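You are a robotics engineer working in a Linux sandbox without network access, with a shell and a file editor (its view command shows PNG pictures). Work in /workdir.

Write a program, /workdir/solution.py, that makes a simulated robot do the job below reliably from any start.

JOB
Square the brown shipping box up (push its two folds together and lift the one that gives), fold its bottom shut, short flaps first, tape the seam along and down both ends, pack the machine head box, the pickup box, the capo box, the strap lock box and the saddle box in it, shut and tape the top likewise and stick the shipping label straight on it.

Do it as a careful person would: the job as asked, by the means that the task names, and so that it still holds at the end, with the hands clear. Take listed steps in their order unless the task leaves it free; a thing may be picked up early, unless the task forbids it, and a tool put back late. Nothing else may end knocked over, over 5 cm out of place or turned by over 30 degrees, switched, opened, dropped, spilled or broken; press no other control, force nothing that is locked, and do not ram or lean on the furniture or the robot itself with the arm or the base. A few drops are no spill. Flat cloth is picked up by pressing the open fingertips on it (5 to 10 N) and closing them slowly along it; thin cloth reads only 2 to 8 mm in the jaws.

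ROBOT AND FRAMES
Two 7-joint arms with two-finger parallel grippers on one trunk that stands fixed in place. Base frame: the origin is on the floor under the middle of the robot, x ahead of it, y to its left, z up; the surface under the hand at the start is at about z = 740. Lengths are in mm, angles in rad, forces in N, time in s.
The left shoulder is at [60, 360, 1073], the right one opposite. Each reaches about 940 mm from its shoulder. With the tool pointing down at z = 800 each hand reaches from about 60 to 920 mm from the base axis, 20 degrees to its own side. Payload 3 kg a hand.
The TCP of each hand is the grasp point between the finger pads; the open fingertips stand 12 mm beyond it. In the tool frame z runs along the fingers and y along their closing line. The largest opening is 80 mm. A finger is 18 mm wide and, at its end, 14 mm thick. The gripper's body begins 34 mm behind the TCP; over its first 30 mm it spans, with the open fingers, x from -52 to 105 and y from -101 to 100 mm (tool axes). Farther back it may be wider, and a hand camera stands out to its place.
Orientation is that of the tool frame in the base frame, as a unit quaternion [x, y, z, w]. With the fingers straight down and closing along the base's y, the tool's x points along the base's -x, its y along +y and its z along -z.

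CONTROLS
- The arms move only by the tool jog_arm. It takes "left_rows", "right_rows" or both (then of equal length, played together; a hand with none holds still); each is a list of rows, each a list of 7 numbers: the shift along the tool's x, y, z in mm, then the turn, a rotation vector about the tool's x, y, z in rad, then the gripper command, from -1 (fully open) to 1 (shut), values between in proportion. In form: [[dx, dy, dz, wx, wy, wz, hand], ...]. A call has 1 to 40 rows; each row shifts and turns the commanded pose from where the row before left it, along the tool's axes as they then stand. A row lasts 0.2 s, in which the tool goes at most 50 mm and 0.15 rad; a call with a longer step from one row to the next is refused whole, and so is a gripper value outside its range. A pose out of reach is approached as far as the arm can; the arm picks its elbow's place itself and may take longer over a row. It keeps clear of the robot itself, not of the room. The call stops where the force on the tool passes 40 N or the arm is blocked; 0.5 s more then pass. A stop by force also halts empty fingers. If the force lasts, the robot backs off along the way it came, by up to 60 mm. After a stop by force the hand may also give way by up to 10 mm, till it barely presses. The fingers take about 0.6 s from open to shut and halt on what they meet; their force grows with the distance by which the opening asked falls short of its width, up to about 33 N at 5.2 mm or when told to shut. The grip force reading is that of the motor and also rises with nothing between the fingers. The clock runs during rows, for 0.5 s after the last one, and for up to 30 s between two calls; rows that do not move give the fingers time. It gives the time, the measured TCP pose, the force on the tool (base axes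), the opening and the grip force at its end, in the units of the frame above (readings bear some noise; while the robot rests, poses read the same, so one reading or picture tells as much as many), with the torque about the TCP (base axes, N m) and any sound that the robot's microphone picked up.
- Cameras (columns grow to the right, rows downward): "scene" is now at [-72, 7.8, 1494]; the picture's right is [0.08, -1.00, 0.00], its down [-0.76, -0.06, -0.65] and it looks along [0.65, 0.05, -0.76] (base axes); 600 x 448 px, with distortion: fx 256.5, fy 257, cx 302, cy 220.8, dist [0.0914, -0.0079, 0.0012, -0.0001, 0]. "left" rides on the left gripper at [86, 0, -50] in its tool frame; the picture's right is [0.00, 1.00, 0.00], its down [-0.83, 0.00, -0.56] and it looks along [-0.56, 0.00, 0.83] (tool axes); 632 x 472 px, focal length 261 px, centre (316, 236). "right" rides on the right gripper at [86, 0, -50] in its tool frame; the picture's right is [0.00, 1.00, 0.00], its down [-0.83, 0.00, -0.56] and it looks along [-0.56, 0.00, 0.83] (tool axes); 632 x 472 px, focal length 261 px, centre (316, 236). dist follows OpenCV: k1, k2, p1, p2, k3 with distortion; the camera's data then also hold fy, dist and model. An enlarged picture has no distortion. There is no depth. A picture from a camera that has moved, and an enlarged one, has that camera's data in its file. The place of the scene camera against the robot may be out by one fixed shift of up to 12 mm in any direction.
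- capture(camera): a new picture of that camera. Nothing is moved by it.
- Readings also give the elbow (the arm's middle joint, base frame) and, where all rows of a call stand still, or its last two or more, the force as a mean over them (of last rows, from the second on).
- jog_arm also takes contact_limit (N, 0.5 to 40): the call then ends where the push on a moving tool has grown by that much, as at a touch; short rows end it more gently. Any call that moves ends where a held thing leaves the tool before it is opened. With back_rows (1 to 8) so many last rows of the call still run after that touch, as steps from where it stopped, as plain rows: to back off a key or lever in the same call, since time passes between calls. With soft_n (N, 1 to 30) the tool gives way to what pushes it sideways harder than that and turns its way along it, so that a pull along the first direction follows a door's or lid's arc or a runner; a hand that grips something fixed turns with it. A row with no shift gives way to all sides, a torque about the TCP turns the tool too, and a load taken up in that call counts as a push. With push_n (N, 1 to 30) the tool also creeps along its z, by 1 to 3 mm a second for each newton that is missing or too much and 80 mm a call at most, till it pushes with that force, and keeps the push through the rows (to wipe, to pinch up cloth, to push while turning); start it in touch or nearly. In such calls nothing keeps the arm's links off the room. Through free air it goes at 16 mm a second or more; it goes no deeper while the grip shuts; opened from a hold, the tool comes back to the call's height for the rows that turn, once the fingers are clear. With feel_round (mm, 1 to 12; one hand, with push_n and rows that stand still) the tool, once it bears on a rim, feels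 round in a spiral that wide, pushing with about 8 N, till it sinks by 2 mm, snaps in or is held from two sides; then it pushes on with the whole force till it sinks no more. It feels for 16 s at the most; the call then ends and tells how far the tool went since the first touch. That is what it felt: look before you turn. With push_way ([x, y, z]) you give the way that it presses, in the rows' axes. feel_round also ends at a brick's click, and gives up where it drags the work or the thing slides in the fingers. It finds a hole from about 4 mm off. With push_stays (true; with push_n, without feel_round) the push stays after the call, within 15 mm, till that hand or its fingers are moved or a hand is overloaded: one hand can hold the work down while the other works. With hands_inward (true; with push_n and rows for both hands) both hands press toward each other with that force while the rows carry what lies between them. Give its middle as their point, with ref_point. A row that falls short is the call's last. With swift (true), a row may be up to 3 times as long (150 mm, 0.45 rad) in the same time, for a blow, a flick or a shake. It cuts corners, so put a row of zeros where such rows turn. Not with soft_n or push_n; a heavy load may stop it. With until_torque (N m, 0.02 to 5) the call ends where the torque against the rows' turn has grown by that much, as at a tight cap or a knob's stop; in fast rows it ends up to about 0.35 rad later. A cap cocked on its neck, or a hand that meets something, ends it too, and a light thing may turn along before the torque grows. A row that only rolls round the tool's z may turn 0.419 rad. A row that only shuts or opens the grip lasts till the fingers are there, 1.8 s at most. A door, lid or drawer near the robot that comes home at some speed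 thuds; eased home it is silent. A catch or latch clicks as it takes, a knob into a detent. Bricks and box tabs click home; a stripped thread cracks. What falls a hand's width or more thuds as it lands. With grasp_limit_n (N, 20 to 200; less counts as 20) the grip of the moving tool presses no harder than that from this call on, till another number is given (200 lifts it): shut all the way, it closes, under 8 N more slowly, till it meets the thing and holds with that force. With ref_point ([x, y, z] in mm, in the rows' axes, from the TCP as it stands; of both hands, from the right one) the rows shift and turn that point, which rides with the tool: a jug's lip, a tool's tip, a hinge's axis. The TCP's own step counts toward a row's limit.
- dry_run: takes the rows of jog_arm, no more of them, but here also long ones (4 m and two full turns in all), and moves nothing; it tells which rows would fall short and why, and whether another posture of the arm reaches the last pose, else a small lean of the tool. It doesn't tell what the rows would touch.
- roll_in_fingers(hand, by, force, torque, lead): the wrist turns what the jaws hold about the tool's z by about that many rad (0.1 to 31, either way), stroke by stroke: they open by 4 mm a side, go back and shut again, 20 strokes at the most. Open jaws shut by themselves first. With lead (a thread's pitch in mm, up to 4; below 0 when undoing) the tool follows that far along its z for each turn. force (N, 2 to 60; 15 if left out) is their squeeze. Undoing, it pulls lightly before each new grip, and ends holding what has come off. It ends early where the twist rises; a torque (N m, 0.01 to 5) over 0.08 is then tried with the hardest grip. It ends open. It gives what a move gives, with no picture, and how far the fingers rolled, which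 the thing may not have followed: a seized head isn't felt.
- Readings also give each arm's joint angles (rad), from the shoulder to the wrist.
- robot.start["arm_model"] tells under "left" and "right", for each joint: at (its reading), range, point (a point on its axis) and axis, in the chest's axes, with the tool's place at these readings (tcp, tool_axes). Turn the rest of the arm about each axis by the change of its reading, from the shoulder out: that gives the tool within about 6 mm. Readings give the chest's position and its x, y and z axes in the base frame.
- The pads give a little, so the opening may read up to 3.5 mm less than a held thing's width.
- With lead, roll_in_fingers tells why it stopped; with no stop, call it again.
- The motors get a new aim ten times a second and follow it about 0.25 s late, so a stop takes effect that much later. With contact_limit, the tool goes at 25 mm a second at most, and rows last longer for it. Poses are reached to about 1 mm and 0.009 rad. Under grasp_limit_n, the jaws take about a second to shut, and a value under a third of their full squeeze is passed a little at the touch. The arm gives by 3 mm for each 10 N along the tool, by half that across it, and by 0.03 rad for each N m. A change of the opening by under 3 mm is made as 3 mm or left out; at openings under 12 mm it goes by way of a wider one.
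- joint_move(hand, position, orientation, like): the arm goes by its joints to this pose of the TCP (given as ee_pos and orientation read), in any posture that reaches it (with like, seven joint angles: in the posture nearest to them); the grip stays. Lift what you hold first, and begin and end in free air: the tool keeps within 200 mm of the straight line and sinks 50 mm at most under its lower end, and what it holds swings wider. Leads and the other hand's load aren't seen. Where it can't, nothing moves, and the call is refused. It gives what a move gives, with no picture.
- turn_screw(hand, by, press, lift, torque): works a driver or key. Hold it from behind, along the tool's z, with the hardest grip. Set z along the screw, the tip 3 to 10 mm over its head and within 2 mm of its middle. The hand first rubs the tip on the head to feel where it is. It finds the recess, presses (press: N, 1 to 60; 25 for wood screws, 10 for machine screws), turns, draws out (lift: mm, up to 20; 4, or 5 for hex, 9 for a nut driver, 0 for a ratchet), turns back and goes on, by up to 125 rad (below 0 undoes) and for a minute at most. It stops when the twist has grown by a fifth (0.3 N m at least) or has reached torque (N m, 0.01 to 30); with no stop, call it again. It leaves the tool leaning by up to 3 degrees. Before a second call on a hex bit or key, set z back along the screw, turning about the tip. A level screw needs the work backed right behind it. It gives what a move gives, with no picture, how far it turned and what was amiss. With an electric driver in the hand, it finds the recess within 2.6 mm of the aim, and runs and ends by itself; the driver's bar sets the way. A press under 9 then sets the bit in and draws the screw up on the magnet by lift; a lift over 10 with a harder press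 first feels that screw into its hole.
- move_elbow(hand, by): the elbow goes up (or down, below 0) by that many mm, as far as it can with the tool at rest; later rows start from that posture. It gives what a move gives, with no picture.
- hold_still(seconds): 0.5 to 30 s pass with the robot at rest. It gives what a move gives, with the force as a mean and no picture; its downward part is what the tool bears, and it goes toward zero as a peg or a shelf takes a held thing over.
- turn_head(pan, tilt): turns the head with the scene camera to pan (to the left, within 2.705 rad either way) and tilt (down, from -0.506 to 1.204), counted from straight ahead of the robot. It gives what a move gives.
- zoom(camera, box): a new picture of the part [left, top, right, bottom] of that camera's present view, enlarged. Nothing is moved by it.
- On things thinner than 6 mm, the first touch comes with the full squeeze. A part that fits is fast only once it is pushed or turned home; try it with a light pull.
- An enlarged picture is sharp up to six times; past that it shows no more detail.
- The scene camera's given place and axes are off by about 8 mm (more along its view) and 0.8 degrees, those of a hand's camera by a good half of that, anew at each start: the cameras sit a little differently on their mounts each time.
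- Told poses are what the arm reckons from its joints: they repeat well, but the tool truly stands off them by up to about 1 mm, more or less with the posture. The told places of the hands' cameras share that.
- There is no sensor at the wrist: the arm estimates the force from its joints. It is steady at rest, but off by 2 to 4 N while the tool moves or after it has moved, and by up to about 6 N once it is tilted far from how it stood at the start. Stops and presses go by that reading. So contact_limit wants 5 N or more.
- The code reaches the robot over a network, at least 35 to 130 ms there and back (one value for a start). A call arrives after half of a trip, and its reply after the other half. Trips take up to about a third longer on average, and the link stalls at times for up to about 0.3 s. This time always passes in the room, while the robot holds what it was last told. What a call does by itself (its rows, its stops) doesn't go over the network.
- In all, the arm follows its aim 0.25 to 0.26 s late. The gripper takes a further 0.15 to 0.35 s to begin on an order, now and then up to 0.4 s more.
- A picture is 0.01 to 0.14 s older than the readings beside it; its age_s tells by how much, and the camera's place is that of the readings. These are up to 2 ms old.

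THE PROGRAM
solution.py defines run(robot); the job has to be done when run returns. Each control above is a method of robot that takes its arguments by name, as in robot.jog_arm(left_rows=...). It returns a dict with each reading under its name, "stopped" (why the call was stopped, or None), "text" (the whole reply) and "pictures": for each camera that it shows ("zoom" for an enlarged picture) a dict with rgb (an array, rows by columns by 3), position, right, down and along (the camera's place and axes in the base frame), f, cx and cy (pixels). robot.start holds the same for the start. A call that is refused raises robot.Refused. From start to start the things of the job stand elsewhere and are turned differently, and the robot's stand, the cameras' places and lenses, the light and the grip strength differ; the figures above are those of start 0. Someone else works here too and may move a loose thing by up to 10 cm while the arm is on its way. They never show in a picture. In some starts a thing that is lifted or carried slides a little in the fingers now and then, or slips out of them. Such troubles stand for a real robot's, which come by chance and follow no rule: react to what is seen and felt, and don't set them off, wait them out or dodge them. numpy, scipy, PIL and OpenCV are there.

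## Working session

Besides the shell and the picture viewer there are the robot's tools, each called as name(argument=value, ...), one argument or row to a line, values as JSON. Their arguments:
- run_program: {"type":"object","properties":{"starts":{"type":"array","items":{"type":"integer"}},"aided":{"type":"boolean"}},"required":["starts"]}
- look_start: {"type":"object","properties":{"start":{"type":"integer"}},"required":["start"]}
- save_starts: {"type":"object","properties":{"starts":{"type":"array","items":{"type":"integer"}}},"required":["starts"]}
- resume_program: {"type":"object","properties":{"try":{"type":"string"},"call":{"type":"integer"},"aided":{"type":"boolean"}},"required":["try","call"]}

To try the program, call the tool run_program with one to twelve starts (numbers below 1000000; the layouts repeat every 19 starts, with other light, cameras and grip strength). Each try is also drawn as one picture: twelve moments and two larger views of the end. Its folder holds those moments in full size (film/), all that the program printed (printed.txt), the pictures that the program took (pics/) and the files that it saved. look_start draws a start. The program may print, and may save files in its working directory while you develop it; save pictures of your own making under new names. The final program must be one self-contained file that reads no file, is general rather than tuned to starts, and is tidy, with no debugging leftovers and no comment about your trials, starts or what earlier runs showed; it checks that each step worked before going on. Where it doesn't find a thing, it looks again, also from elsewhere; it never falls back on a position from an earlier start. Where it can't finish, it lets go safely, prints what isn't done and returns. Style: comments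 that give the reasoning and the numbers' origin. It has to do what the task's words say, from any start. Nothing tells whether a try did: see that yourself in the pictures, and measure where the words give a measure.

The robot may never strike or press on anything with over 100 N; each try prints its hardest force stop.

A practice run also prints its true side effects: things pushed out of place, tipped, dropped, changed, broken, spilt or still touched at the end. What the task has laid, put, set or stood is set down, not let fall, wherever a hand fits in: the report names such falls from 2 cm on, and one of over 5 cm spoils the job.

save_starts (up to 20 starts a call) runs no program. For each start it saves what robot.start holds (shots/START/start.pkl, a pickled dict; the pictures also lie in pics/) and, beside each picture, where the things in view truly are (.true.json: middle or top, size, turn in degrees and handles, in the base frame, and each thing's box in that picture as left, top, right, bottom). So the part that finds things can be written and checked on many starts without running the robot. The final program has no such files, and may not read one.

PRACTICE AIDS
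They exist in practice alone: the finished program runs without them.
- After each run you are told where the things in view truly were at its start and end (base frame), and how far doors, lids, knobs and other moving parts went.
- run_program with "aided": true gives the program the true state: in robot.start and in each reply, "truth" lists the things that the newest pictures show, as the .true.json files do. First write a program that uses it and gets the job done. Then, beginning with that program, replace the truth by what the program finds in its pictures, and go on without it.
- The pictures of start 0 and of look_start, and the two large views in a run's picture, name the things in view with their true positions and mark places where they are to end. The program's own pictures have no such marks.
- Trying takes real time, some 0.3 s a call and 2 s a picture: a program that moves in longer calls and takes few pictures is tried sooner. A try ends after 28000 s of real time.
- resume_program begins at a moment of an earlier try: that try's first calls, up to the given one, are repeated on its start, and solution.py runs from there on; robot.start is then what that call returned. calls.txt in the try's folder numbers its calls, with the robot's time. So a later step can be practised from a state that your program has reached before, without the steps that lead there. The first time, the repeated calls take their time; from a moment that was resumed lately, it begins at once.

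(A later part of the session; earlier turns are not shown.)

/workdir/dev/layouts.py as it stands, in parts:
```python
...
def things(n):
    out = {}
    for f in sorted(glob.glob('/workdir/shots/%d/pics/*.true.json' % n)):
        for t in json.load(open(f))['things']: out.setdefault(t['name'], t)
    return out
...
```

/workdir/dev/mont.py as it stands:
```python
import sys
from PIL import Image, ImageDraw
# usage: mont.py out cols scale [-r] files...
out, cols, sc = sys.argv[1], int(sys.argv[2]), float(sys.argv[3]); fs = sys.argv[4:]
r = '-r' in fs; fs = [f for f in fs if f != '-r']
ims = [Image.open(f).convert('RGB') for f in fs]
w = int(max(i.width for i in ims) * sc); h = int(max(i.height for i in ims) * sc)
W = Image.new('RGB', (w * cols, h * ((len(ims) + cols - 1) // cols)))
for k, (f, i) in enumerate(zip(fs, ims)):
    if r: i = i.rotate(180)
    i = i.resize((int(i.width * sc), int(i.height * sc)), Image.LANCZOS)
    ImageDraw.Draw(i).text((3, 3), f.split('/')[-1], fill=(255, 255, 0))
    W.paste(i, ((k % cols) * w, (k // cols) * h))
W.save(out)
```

resume_program(
  try="runs/068_start6",
  call=259,
  aided=true,
)

```text
start 6: the program ran to its end; ended at 521 s after 50 calls; force stops 1, the hardest at 40 N; side effects: none; picture: runs/069_start6/film.png
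truly, at the start (base frame, mm): brown shipping box middle [535.0, 171.0, 742.0], turned -90.0 degrees; machine head box middle [726.0, 376.0, 759.0], turned -90.0 degrees; brown shipping box inside top [490.0, 171.0, 829.0], turned -90.0 degrees; pickup box middle [411.0, 440.0, 758.0], turned -83.0 degrees; capo box middle [594.0, 447.0, 754.0], turned -87.0 degrees; strap lock box middle [798.0, 248.0, 755.0], turned -62.0 degrees; saddle box middle [821.0, 36.0, 752.0], turned -68.0 degrees; shipping label middle [680.0, -380.0, 815.0], turned -90.0 degrees; brown shipping box back wall middle [535.0, -1.0, 752.0], turned to 178.0 degrees (shut 90.0, open 0.0); red tape gun middle [548.0, -216.0, 769.0], turned 2.0 degrees; brown shipping box back bottom flap middle [441.0, -1.0, 752.0], turned to 0.0 degrees (shut 90.0, open 0.0); brown shipping box back top flap middle [629.0, -1.0, 752.0], turned to 0.0 degrees (shut 90.0, open 0.0); brown shipping box left bottom flap middle [445.0, 200.0, 749.0], turned to 0.0 degrees (shut 90.0, open 0.0); brown shipping box front bottom flap middle [441.0, 171.0, 742.0], turned to 0.0 degrees (shut 90.0, open 0.0); brown shipping box left wall middle [535.0, 200.0, 749.0], turned to 2.0 degrees (shut 90.0, open 0.0); brown shipping box front top flap middle [629.0, 171.0, 742.0], turned to 0.0 degrees (shut 90.0, open 0.0)
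truly, at the end (base frame, mm): brown shipping box middle [471.0, 6.0, 792.0], turned 132.0 degrees; machine head box middle [462.0, 120.0, 766.0], turned 43.0 degrees; pickup box middle [610.0, 19.0, 765.0], turned -138.0 degrees; capo box middle [518.0, 45.0, 758.0], turned 42.0 degrees; strap lock box middle [516.0, 46.0, 787.0], turned 42.0 degrees; saddle box middle [821.0, 36.0, 752.0], turned -68.0 degrees; shipping label middle [680.0, -380.0, 815.0], turned -90.0 degrees; shipping box leaflet middle [971.0, 129.0, 873.0], turned -90.0 degrees; brown shipping box left wall middle [615.0, -21.0, 792.0], turned to 89.8 degrees (shut 90.0, open 0.0); brown shipping box left top flap middle [615.0, -21.0, 883.0], turned to -0.2 degrees (shut 90.0, open 0.0); brown shipping box back wall middle [601.0, 124.0, 792.0], turned to 90.2 degrees (shut 90.0, open 0.0); brown shipping box left bottom flap middle [585.0, 11.0, 746.0], turned to 89.8 degrees (shut 90.0, open 0.0); brown shipping box back top flap middle [600.0, 124.0, 887.0], turned to 1.1 degrees (shut 90.0, open 0.0); brown shipping box back bottom flap middle [568.0, 95.0, 742.0], turned to 90.1 degrees (shut 90.0, open 0.0); brown shipping box front bottom flap middle [503.0, 35.0, 742.0], turned to 90.1 degrees (shut 90.0, open 0.0); brown shipping box right bottom flap middle [487.0, 119.0, 746.0], turned to 89.8 degrees (shut 90.0, open 0.0)
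truly, parts that move: brown shipping box back wall turns from 90 (shut) to 0 (open) degrees: 178 at the start, 89.4 to 178 on the way, 90.2 at the end; brown shipping box back bottom flap turns from 90 (shut) to 0 (open) degrees: 0 at the start, 0 to 90.3 on the way, 90.1 at the end; brown shipping box back top flap turns from 90 (shut) to 0 (open) degrees: 0 at the start, -0.2 to 2.2 on the way, 1.1 at the end; brown shipping box left bottom flap turns from 90 (shut) to 0 (open) degrees: 0 at the start, 0 to 90.3 on the way, 89.8 at the end; brown shipping box front bottom flap turns from 90 (shut) to 0 (open) degrees: 0 at the start, 0 to 90.3 on the way, 90.1 at the end; brown shipping box left wall turns from 90 (shut) to 0 (open) degrees: 2 at the start, 2 to 90.6 on the way, 89.8 at the end; brown shipping box front top flap turns from 90 (shut) to 0 (open) degrees: 0 at the start, -0.5 to 0.9 on the way, -0 at the end; brown shipping box right bottom flap turns from 90 (shut) to 0 (open) degrees: -0 at the start, -0 to 90.3 on the way, 89.8 at the end
th}, 20):    l F[-1.4  0.7  0.9] d[ 0.1 -0.4  0. ] w40.9
   NOTE #290 jog_arm ['hardest press of base, trunk or arm so far: 45 N']
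   482 #290 move(lift, step=25)                l F[ 0.3  0.2 -1.2] d[-0.1 -0.2 -0.5] w40.9
   plan (1, 0) 0.7
   NOTE #291 joint_move ['hardest press of base, trunk or arm so far: 45 N']
   NOTE #292 joint_move ['hardest press of base, trunk or arm so far: 45 N']
   look #295 carton moved [1.4 0.1] 0.0 BOX [471.0, 6.0, 792.0] y132.0 t90 fbf:90.1 lw:89.8 rw:89.8
   NOTE #296 jog_arm ['hardest press of base, trunk or arm so far: 45 N']
   494 #296 move(chain([over, near]), step=15) l F[ 1.  -0.6 -0.7] d[ 0.4 -0.2 -0.1] w40.9
   NOTE #297 jog_arm ['hardest press of base, trunk or arm so far: 45 N', "stopped in row 5 (left hand): the force on the tool changed by as much as was asked; the commanded pose now lies on the row's line, as far along as the tool got"]
   496 #297 move(down, step=4, contact_limit=5 l F[ 0.8 -0.7  1.7] d[0. 0. 0.] w40.9
   NOTE #298 jog_arm ['hardest press of base, trunk or arm so far: 45 N']
   498 #298 grip({hand: width + 10})           l F[ 0.5 -0.4  1. ] d[0.1 0.  0. ] w51.8
   NOTE #299 jog_arm ['hardest press of base, trunk or arm so far: 45 N']
   500 #299 move(away, step=25)                l F[0.5 0.2 0.4] d[-0.5  0.8  0.4] w51.8
== step 12 at call 299, clock 500, real 80: pack the saddle box
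   plan ('left', 1, -45, -22) 0.0
   NOTE #300 joint_move ['hardest press of base, trunk or arm so far: 45 N']
   NOTE #301 joint_move ['hardest press of base, trunk or arm so far: 45 N']
   NOTE #302 joint_move ['hardest press of base, trunk or arm so far: 45 N']
   NOTE #303 joint_move ['hardest press of base, trunk or arm so far: 45 N']
   NOTE #304 jog_arm ['hardest press of base, trunk or arm so far: 45 N']
   519 #304 key = self.ready({key: within(befo l F[-0.1  2.   0.1] d[-0.5 -0.1 -0.7] w73.9
   look #307 saddle box moved [0. 0.] 0.0 
   NOTE #308 jog_arm ['hardest press of base, trunk or arm so far: 45 N', 'stopped in row 3 (left hand): the force on the tool passed its limit at 40 N (the readings are from after the stop); the commanded pose is now the measured one']
   521 #308 move(chain([over, near]))          l F[-0.7  1.3  0. ] d[0. 0. 0.] w73.9
FAILED stopped in row 3 (left hand): the force on the tool passed its limit at 40 N (the readings are from after the stop); the commanded pose is now the measured one
      peek #309 end BOX [471.0, 6.0, 792.0] y132.0 t90 bbf:90.1 fbf:90.1 lbf:89.8 lw:89.8
```

```bash
cd /workdir; grep -v "NOTE.*so far: 45 N'\]" runs/069_start6/printed.txt | head -32 | cut -c1-260; python3 dev/mont.py /tmp/m.png 3 1.0 runs/069_start6/film/0[2-5]* runs/069_start6/film/1*
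```

```text
resumed at clock 437.2 saved 437.1
== step 10 at call 259, clock 437, real 0: pack the capo box
   plan ('left', 1, 0, 0) 1.5
   442 #262 key = self.ready({key: within(befo l F[ 0.1  0.  -0.3] d[-0.2 -0.1  0.1] w70.0
   look #264 capo box moved [0. 0.] 0.0 
   443 #265 move(chain([over, near]))          l F[-0.1 -0.4  0.6] d[ 0.  -0.4 -0.3] w70.0
   445 #266 move(down, contact_limit=8)        l F[0.1 0.  0.9] d[-0.1 -0.4 -0.6] w70.0
   448 #267 if not take({hand: width}, 20):    l F[0.1 0.  0.6] d[-0.1 -0.3 -0.7] w38.9
   449 #268 move(lift, step=25)                l F[-0.7 -0.4 -2. ] d[-0.1  0.1 -0.6] w38.9
   plan (1, 0) -0.2
   look #275 carton moved [-0.7  0.7] 0.0 BOX [470.0, 7.0, 792.0] y132.0 t90 fbf:90.1 lw:89.8 rw:89.8
   461 #276 move(chain([over, near]), step=15) l F[ 0.3  0.  -0.7] d[-0.1 -0.  -0.3] w38.9
   NOTE #277 jog_arm ['the left forearm leant on something, up to 45 N', 'hardest press of base, trunk or arm so far: 45 N', 'stopped in row 5 (left hand): the arm was blocked (forearm on something outside); the commanded pose is now the measured one']
   463 #277 move(down, step=4, contact_limit=5 l F[-0.4  0.5 -1.1] d[0. 0. 0.] w38.9
   464 #278 grip({hand: width + 10})           l F[-0.5  0.6 -0.3] d[ 0.4 -0.2  0.2] w50.2
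   466 #279 move(away, step=25)                l F[-0.3  0.9 -0.6] d[-0.   0.1 -0.5] w50.2
== step 11 at call 279, clock 466, real 40: pack the strap lock box
   plan ('left', 1, 0, 0) 1.5
   475 #283 key = self.ready({key: within(befo l F[-0.6  1.1  0. ] d[-0.1 -0.2 -0.3] w71.9
   look #286 strap lock box moved [0. 0.] 0.0 
   477 #287 move(chain([over, near]))          l F[-1.2  0.7  0.3] d[ 0.   0.3 -0.7] w71.9
   479 #288 move(down, contact_limit=8)        l F[-1.   0.9  0.4] d[ 0.1 -0.4  0.2] w71.9
   481 #289 if not take({hand: width}, 20):    l F[-1.4  0.7  0.9] d[ 0.1 -0.4  0. ] w40.9
   482 #290 move(lift, step=25)                l F[ 0.3  0.2 -1.2] d[-0.1 -0.2 -0.5] w40.9
   plan (1, 0) 0.7
   look #295 carton moved [1.4 0.1] 0.0 BOX [471.0, 6.0, 792.0] y132.0 t90 fbf:90.1 lw:89.8 rw:89.8
   494 #296 move(chain([over, near]), step=15) l F[ 1.  -0.6 -0.7] d[ 0.4 -0.2 -0.1] w40.9
   NOTE #297 jog_arm ['hardest press of base, trunk or arm so far: 45 N', "stopped in row 5 (left hand): the force on the tool changed by as much as was asked; the commanded pose now lies on the row's line, as far along as the tool got"]
   496 #297 move(down, step=4, contact_limit=5 l F[ 0.8 -0.7  1.7] d[0. 0. 0.] w40.9
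   498 #298 grip({hand: width + 10})           l F[ 0.5 -0.4  1. ] d[0.1 0.  0. ] w51.8
   500 #299 move(away, step=25)                l F[0.5 0.2 0.4] d[-0.5  0.8  0.4] w51.8
== step 12 at call 299, clock 500, real 80: pack the saddle box
```

View /tmp/m.png

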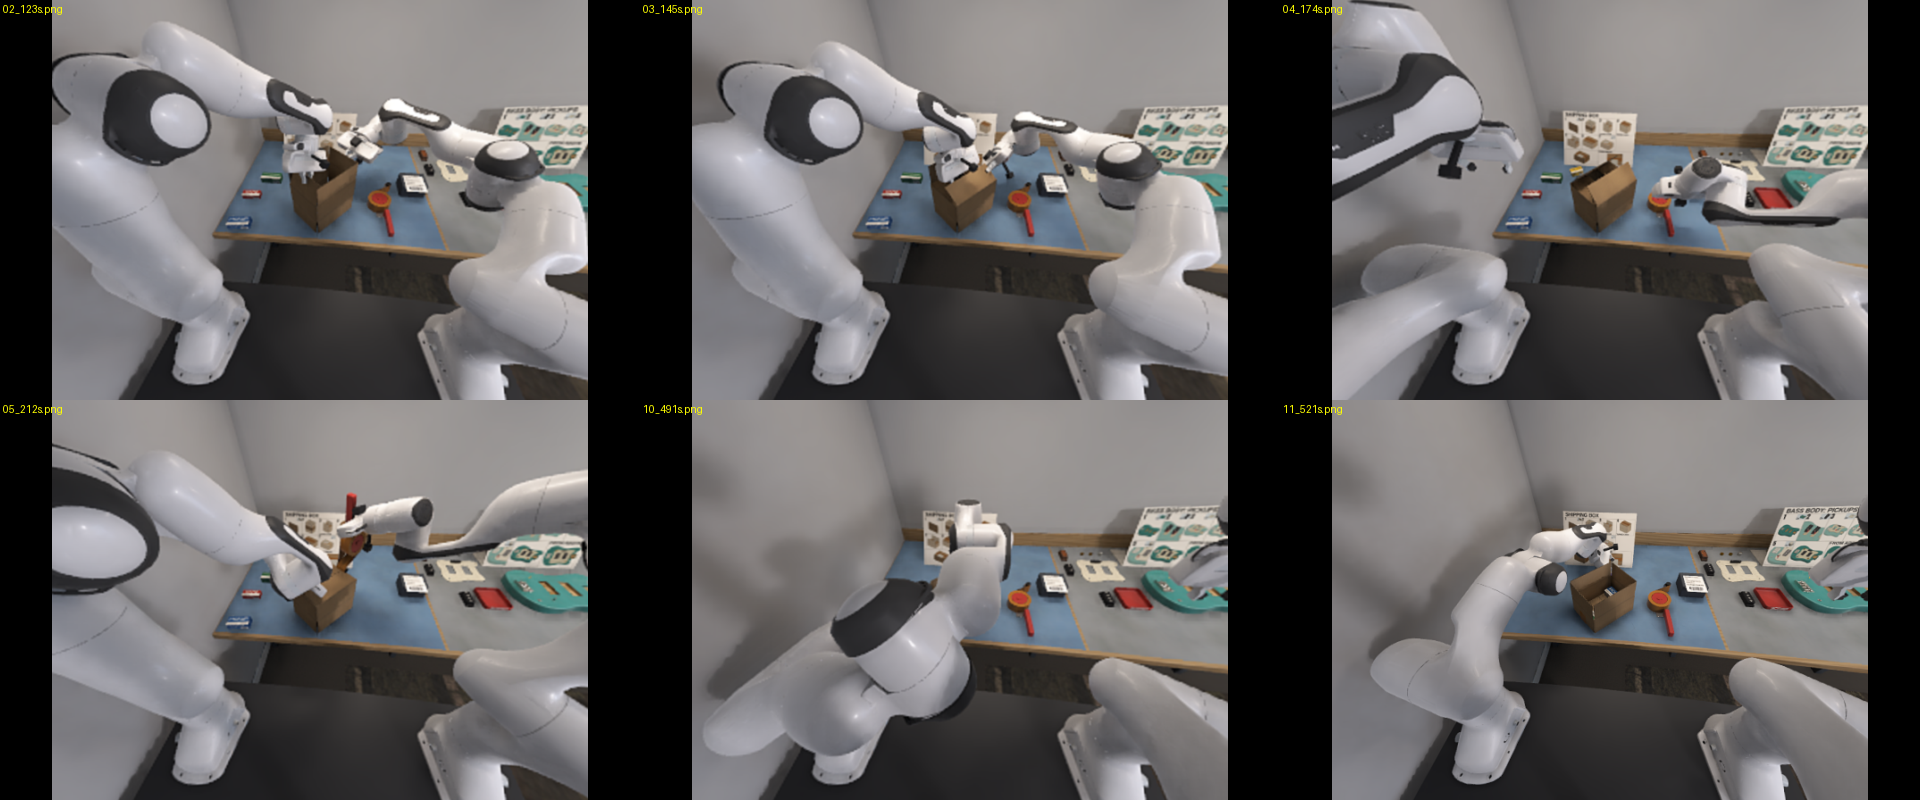

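```bash
cd /workdir; cat dev/looks.py | head -30; python3 dev/looks.py 69 307; grep -n "^308\|308" runs/069_start6/calls.txt | head -3 | cut -c1-600; cat /tmp/fake_all.txt | tail -n +19 | cut -c1-260
```

```text
"""looks.py run call [call ...]: montage of the pictures recorded at those looks"""
import sys, glob, pickle, cv2, numpy as np
rows = []
for c in sys.argv[2:]:
    d = pickle.load(open(glob.glob('/workdir/runs/%03d_*/look_%04d.pkl' % (int(sys.argv[1]), int(c)))[0], 'rb')); row = []
    for cam in ('scene', 'left', 'right'):
        t = np.zeros((472, 632, 3), np.uint8)
        if cam in d['pics']: im = cv2.imdecode(np.frombuffer(d['pics'][cam]['rgb'], np.uint8), 1)[:, :, ::-1]; t[:im.shape[0], :im.shape[1]] = im[:472, :632]
        row.append(t)
    rows.append(np.hstack(row))
cv2.imwrite('/tmp/m.png', np.vstack(rows))
158:158 308.6 s jog_arm
308:308 520.6 s jog_arm
] [14 0.1 0.1] clock 735 cpu 272
L2 [2 1.3#2] [3 W(455,85,-40)n40:-0.0] [5 0.1#0 0.1#0] [6 -0.1#2 
   (10.600000000000001,) 
     l res 0.7 (j2 0.20 ph1) clear 20 ph4 [bench 20 link7] q0 [ 1.1  1.5 -1.6  2.   1.8  2.6 -2.8] 
     r res -0.0 (j5 0.12 ph2) clear 18 ph7 [tape gun 18 link6] q0 [ 0.3 -0.1  0.4  2.7  2.7  0.7 -2.9] 
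     mutual 73 ph2 links 2 4 at [ 238.   84. 1029.] 
] [7 W(515,85,-46)n3:0.2] [8 0.3#4] [9 0.8#25 -0.0#3 
   (-1, 6) 
     l res 2.2 (j7 0.39 ph2) clear 15 ph2 [carton -0 link4] q0 [-0.3  0.1  0.8  2.2 -0.1  0.7  1.3] 
     mutual 405 ph1 links 4 1 at [ 419.  100. 1158.] 
] [10 1.5#1 -0.2#0 
   (1, 0) 
     l res 2.8 (j4 0.72 ph1) clear 13 ph2 [carton -2 link4] q0 [ 0.6  0.1  0.   2.3 -0.   0.8 -1.8] 
     mutual 342 ph1 links 4 1 at [ 383.   58. 1074.] 
] [14 0.2#1] [15 0.1#0] clock 714 cpu 279
L3 [3 W(535,25,-47)n2:0.3] [5 0.6#1] [6 0.3#1] [7 W(535,45,-47)n1:0.5] [8 0.3#4] [9 -0.1#3 
   (-1, 6) 
     l res 1.8 (j7 0.33 ph2) clear 14 ph2 [carton -1 link4] q0 [-0.3  0.3  0.9  2.1 -0.3  0.8  1.5] 
     mutual 402 ph6 links 4 1 at [ 445.   78. 1135.] 
] [10 0.4#8 -0.1#1 
   (-1, 0) 
     l res 1.3 (j7 0.28 ph2) clear 12 ph2 [carton -3 link4] q0 [-0.4  0.4  1.   2.1 -0.4  0.9  1.5] 
     mutual 408 ph1 links 4 1 at [ 446.   87. 1130.] 
] [12 0.4#42 0.6#1 1.1#2] clock 703 cpu 39
L4 [3 W(535,65,-42)n5:0.3] [5 0.4#1] [7 W(535,65,-47)n1:0.5] [8 0.3#4] [9 1.2#1 -0.1#3 
   (-1, 6) 
     l res 2.0 (j7 0.36 ph2) clear 15 ph2 [carton -0 link4] q0 [-0.4  0.2  0.9  2.1 -0.2  0.8  1.4] 
     mutual 412 ph1 links 4 1 at [ 440.   93. 1157.] 
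] [10 0.5#4 -0.3#1 
   (-1, 0) 
     l res 1.4 (j7 0.28 ph2) clear 13 ph2 [carton -2 link4] q0 [-0.5  0.3  1.1  2.1 -0.4  0.9  1.5] 
     mutual 421 ph1 links 4 1 at [ 444.  100. 1158.] 
] [12 1.5#1] clock 683 cpu 46
L5 [3 W(515,45,-46)n1:0.2] [5 NONE 
   () 
     r res 1.7 (j4 0.57 ph3) clear 0 ph2 [carton 0 link7] q0 [-0.3  0.2  0.5  2.4 -1.2  0.2 -1.7] 
     mutual 418 ph3 links 7 5 at [ 291.  257. 1235.] 
 FAILED no posture of the arms serves for the move] clock 129 cpu 9
L6 [3 W(535,65,-42)n5:0.3] [6 0.3#2] [7 W(535,65,-47)n1:0.5] [8 0.4#4] [9 -0.1#3 
   (-1, 6) 
     l res 2.2 (j7 0.38 ph2) clear 15 ph2 [carton 0 link4] q0 [-0.3  0.2  0.9  2.1 -0.2  0.8  1.4] 
     mutual 411 ph1 links 4 1 at [ 440.   91. 1157.] 
] [10 -0.1#1 
   (-1, 0) 
     l res 1.3 (j7 0.27 ph2) clear 12 ph2 [carton -3 link4] q0 [-0.6  0.4  1.1  2.1 -0.4  0.9  1.5] 
     mutual 422 ph3 links 4 1 at [ 445.  101. 1159.] 
] [12 0.1#80 0.6#43] clock 714 cpu 70
L7 [3 W(535,65,-42)n5:0.2] [5 0.5#1] [7 W(535,65,-47)n1:0.5] [8 0.3#4] [9 -0.1#3 
   (-1, 6) 
     l res 1.8 (j7 0.34 ph2) clear 14 ph2 [carton -1 link4] q0 [-0.4  0.3  1.   2.1 -0.3  0.8  1.4] 
     mutual 414 ph1 links 4 1 at [ 440.   95. 1157.] 
] [10 -0.2#0 
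   (1, 0) 
     l res 2.8 (j4 0.82 ph1) clear 13 ph2 [carton -2 link4] q0 [ 0.5  0.1  0.1  2.2 -0.   0.9 -1.8] 
     mutual 342 ph1 links 4 1 at [ 402.   42. 1074.] 
] [12 NONE 
   ('left', 1, 0, 0) 
     left first pose unreachable [788. -21. 875.] 
     mutual 361 ph0 links 4 1 at [ 402.   48. 1188.] 
   ('left', -1, 0, 0) 
     left first pose unreachable [788. -21. 875.] 
     mutual 361 ph0 links 4 1 at [ 402.   48. 1188.] 
   ('right', 1, 0, 0) 
     r res -2.8 (j4 0.15 ph0) clear 5 ph2 [carton 5 link4] q0 [ 0.4  1.4  0.5  0.3 -0.5  1.5 -2.4] 
     mutual 377 ph0 links 7 2 at [ 291.  257. 1234.] 
   ('right', -1, 0, 0) 
     r res -2.7 (j4 0.15 ph0) clear 6 ph2 [carton 6 link4] q0 [ 0.4  1.4  0.5  0.3 -0.5  1.5  0.7] 
     mutual 377 ph0 links 7 2 at [ 291.  257. 1234.] 
 FAILED no posture of the arms serves for the move] clock 436 cpu 52
L8 [3 W(475,85,-42)n40:0.1] [5 0.1 -0.0#1 
   (-40, 40) 
     l res 1.4 (j4 0.29 ph5) clear 38 ph4 [carton 104 link4] q0 [-0.4 -0.8  1.   2.7  1.3  0.7 -1.1] 
     r res 1.7 (j2 0.33 ph1) clear 160 ph10 [bench 160 link7] q0 [-1.   1.4  1.4  2.  -1.3  0.1  0.4] 
     mutual -28 ph9 links 1 5 at [  93.  298. 1073.] 
 0.1#0] [6 0.1#2] [7 W(515,45,-46)n1:0.5] [8 0.3#4] [9 0.2#24 0.5#1 -0.1#3 
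   (-1, 6) 
     l res 1.8 (j7 0.33 ph2) clear 14 ph2 [carton -1 link4] q0 [-0.2  0.2  0.8  2.2 -0.1  0.8  1.4] 
     mutual 383 ph1 links 4 1 at [ 419.   77. 1130.] 
] [10 -0.1#1 
   (-1, 0) 
     l res 1.6 (j7 0.31 ph2) clear 13 ph2 [carton -2 link4] q0 [-0.2  0.2  0.8  2.1 -0.2  0.9  1.5] 
     mutual 386 ph1 links 4 1 at [ 423.   76. 1130.] 
] [11 0.7#1] clock 700 cpu 276
L9 [1 0.4#2] [3 W(455,25,-45)n2:0.2] [5 NONE 
   () 
     r res -0.0 (j4 0.12 ph3) clear 53 ph2 [bench 53 link7] q0 [-1.9  0.7  1.7  2.9 -1.8  0.4 -2. ] 
     mutual 480 ph3 links 7 6 at [ 291.  257. 1235.] 
 FAILED no posture of the arms serves for the move] clock 129 cpu 18
L10 [3 W(535,65,-42)n2:0.3] [7 W(535,85,-47)n32:0.1] [8 0.4#4] [9 -0.0#2 
   (1, 6) 
     l res 2.3 (j4 0.76 ph1) clear 13 ph2 [carton -2 link4] q0 [ 0.2  0.1  0.4  2.2 -0.   0.7 -1.8] 
     mutual 360 ph1 links 4 1 at [ 398.   67. 1104.] 
] [10 0.8#1 -0.2#0 
   (1, 0) 
     l res 2.8 (j4 0.78 ph1) clear 12 ph2 [carton -3 link4] q0 [ 0.6  0.1  0.   2.2 -0.   0.8 -1.8] 
     mutual 353 ph1 links 4 1 at [ 402.   56. 1074.] 
] [12 0.5#78] [14 0.2#1] clock 727 cpu 161
```

View /tmp/m.png

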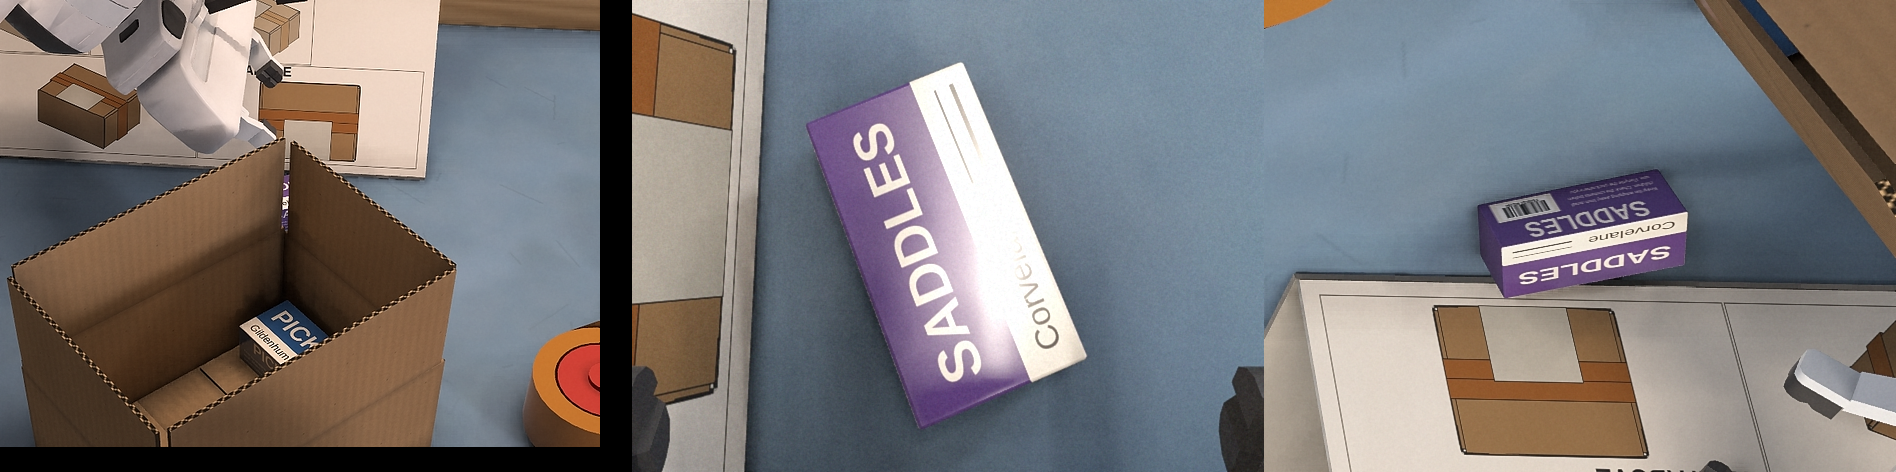

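```bash
cd /workdir; python3 - <<'EOF'
import sys; sys.path.insert(0, 'dev')
from layouts import things
import numpy as np
for n in range(19):
    T = things(n); print(n, {k.replace(' box', '').replace('shipping ', ''): (*map(int, t['centre'][:2]), int(t['yaw'])) for k, t in T.items() if 'leaflet' in k or 'gun' in k or k == 'shipping label' or k == 'brown shipping box'})
for n in range(19):
    T = things(n)
    for k, t in T.items():
        if 'leaflet' in k: print(t); break
    else: continue
    break
print(sorted({k for n in range(19) for k in things(n)}))
EOF
python3 dev/layouts.py; tail -n +100 /tmp/fake_all.txt | grep -o "^L[0-9]*\|FAILED.*\|\[[0-9]* NONE" | tr '\n' ' '
```

```text
0 {'brown shipping': (506, 141, -83), 'label': (761, -362, -118), 'red tape gun': (565, -212, -1)}
1 {'brown shipping': (463, 150, -107), 'label': (696, -353, -79), 'leaflet': (865, 185, -107)}
2 {'brown shipping': (459, 257, -100), 'label': (744, -273, -112), 'red tape gun': (512, -154, -5)}
3 {'brown shipping': (535, 171, -90), 'label': (680, -380, -90), 'red tape gun': (548, -216, 2)}
4 {'brown shipping': (535, 171, -90), 'label': (680, -380, -90), 'red tape gun': (548, -216, 2)}
5 {'brown shipping': (545, 153, -111), 'label': (750, -375, -52), 'red tape gun': (602, -175, -2)}
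6 {'brown shipping': (535, 171, -90), 'label': (680, -380, -90), 'red tape gun': (548, -216, 2)}
7 {'brown shipping': (535, 171, -90), 'label': (680, -380, -90), 'red tape gun': (549, -216, 2)}
8 {'brown shipping': (435, 171, -90), 'label': (580, -380, -90), 'red tape gun': (448, -216, 2)}
9 {'brown shipping': (412, 186, -80), 'label': (691, -357, -65), 'red tape gun': (441, -238, 17)}
10 {'brown shipping': (535, 171, -90), 'label': (680, -380, -90), 'red tape gun': (549, -216, 2)}
11 {'brown shipping': (418, 205, -65), 'label': (489, -379, -111), 'red tape gun': (516, -208, 5)}
12 {'brown shipping': (372, 176, -91), 'label': (584, -415, -74), 'leaflet': (875, 124, -75), 'red tape gun': (428, -192, -3)}
13 {'brown shipping': (497, 162, -94), 'label': (584, -392, -126), 'red tape gun': (565, -198, 4)}
14 {'brown shipping': (535, 171, -90), 'label': (680, -380, -90), 'red tape gun': (549, -216, 2)}
15 {'brown shipping': (466, 166, -93), 'label': (764, -322, -73), 'red tape gun': (531, -197, 11)}
16 {'brown shipping': (597, 217, -63), 'label': (894, -311, -117)}
17 {'brown shipping': (435, 171, -90), 'label': (580, -380, -90), 'red tape gun': (449, -216, 2)}
18 {'brown shipping': (600, 176, -78), 'label': (901, -388, -92), 'red tape gun': (672, -199, 17)}
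{'name': 'shipping box leaflet', 'centre': [865.0, 185.0, 873.0], 'size': [420.0, 193.0, 265.0], 'yaw': -107.0, 'tilt': 0, 'foot_top_z': [740.0, 1005.0], 'box': [81, 317, 322, 472]}
['brown shipping box', 'brown shipping box back bottom flap', 'brown shipping box back top flap', 'brown shipping box back wall', 'brown shipping box front bottom flap', 'brown shipping box front top flap', 'brown shipping box inside', 'brown shipping box left bottom flap', 'brown shipping box left top flap', 'brown shipping box left wall', 'capo box', 'machine head box', 'pickup box', 'red tape gun', 'saddle box', 'shipping box leaflet', 'shipping label', 'strap lock box']
L9 [5 NONE FAILED no posture of the arms serves for the move] clock 129 cpu 18 L10 
```

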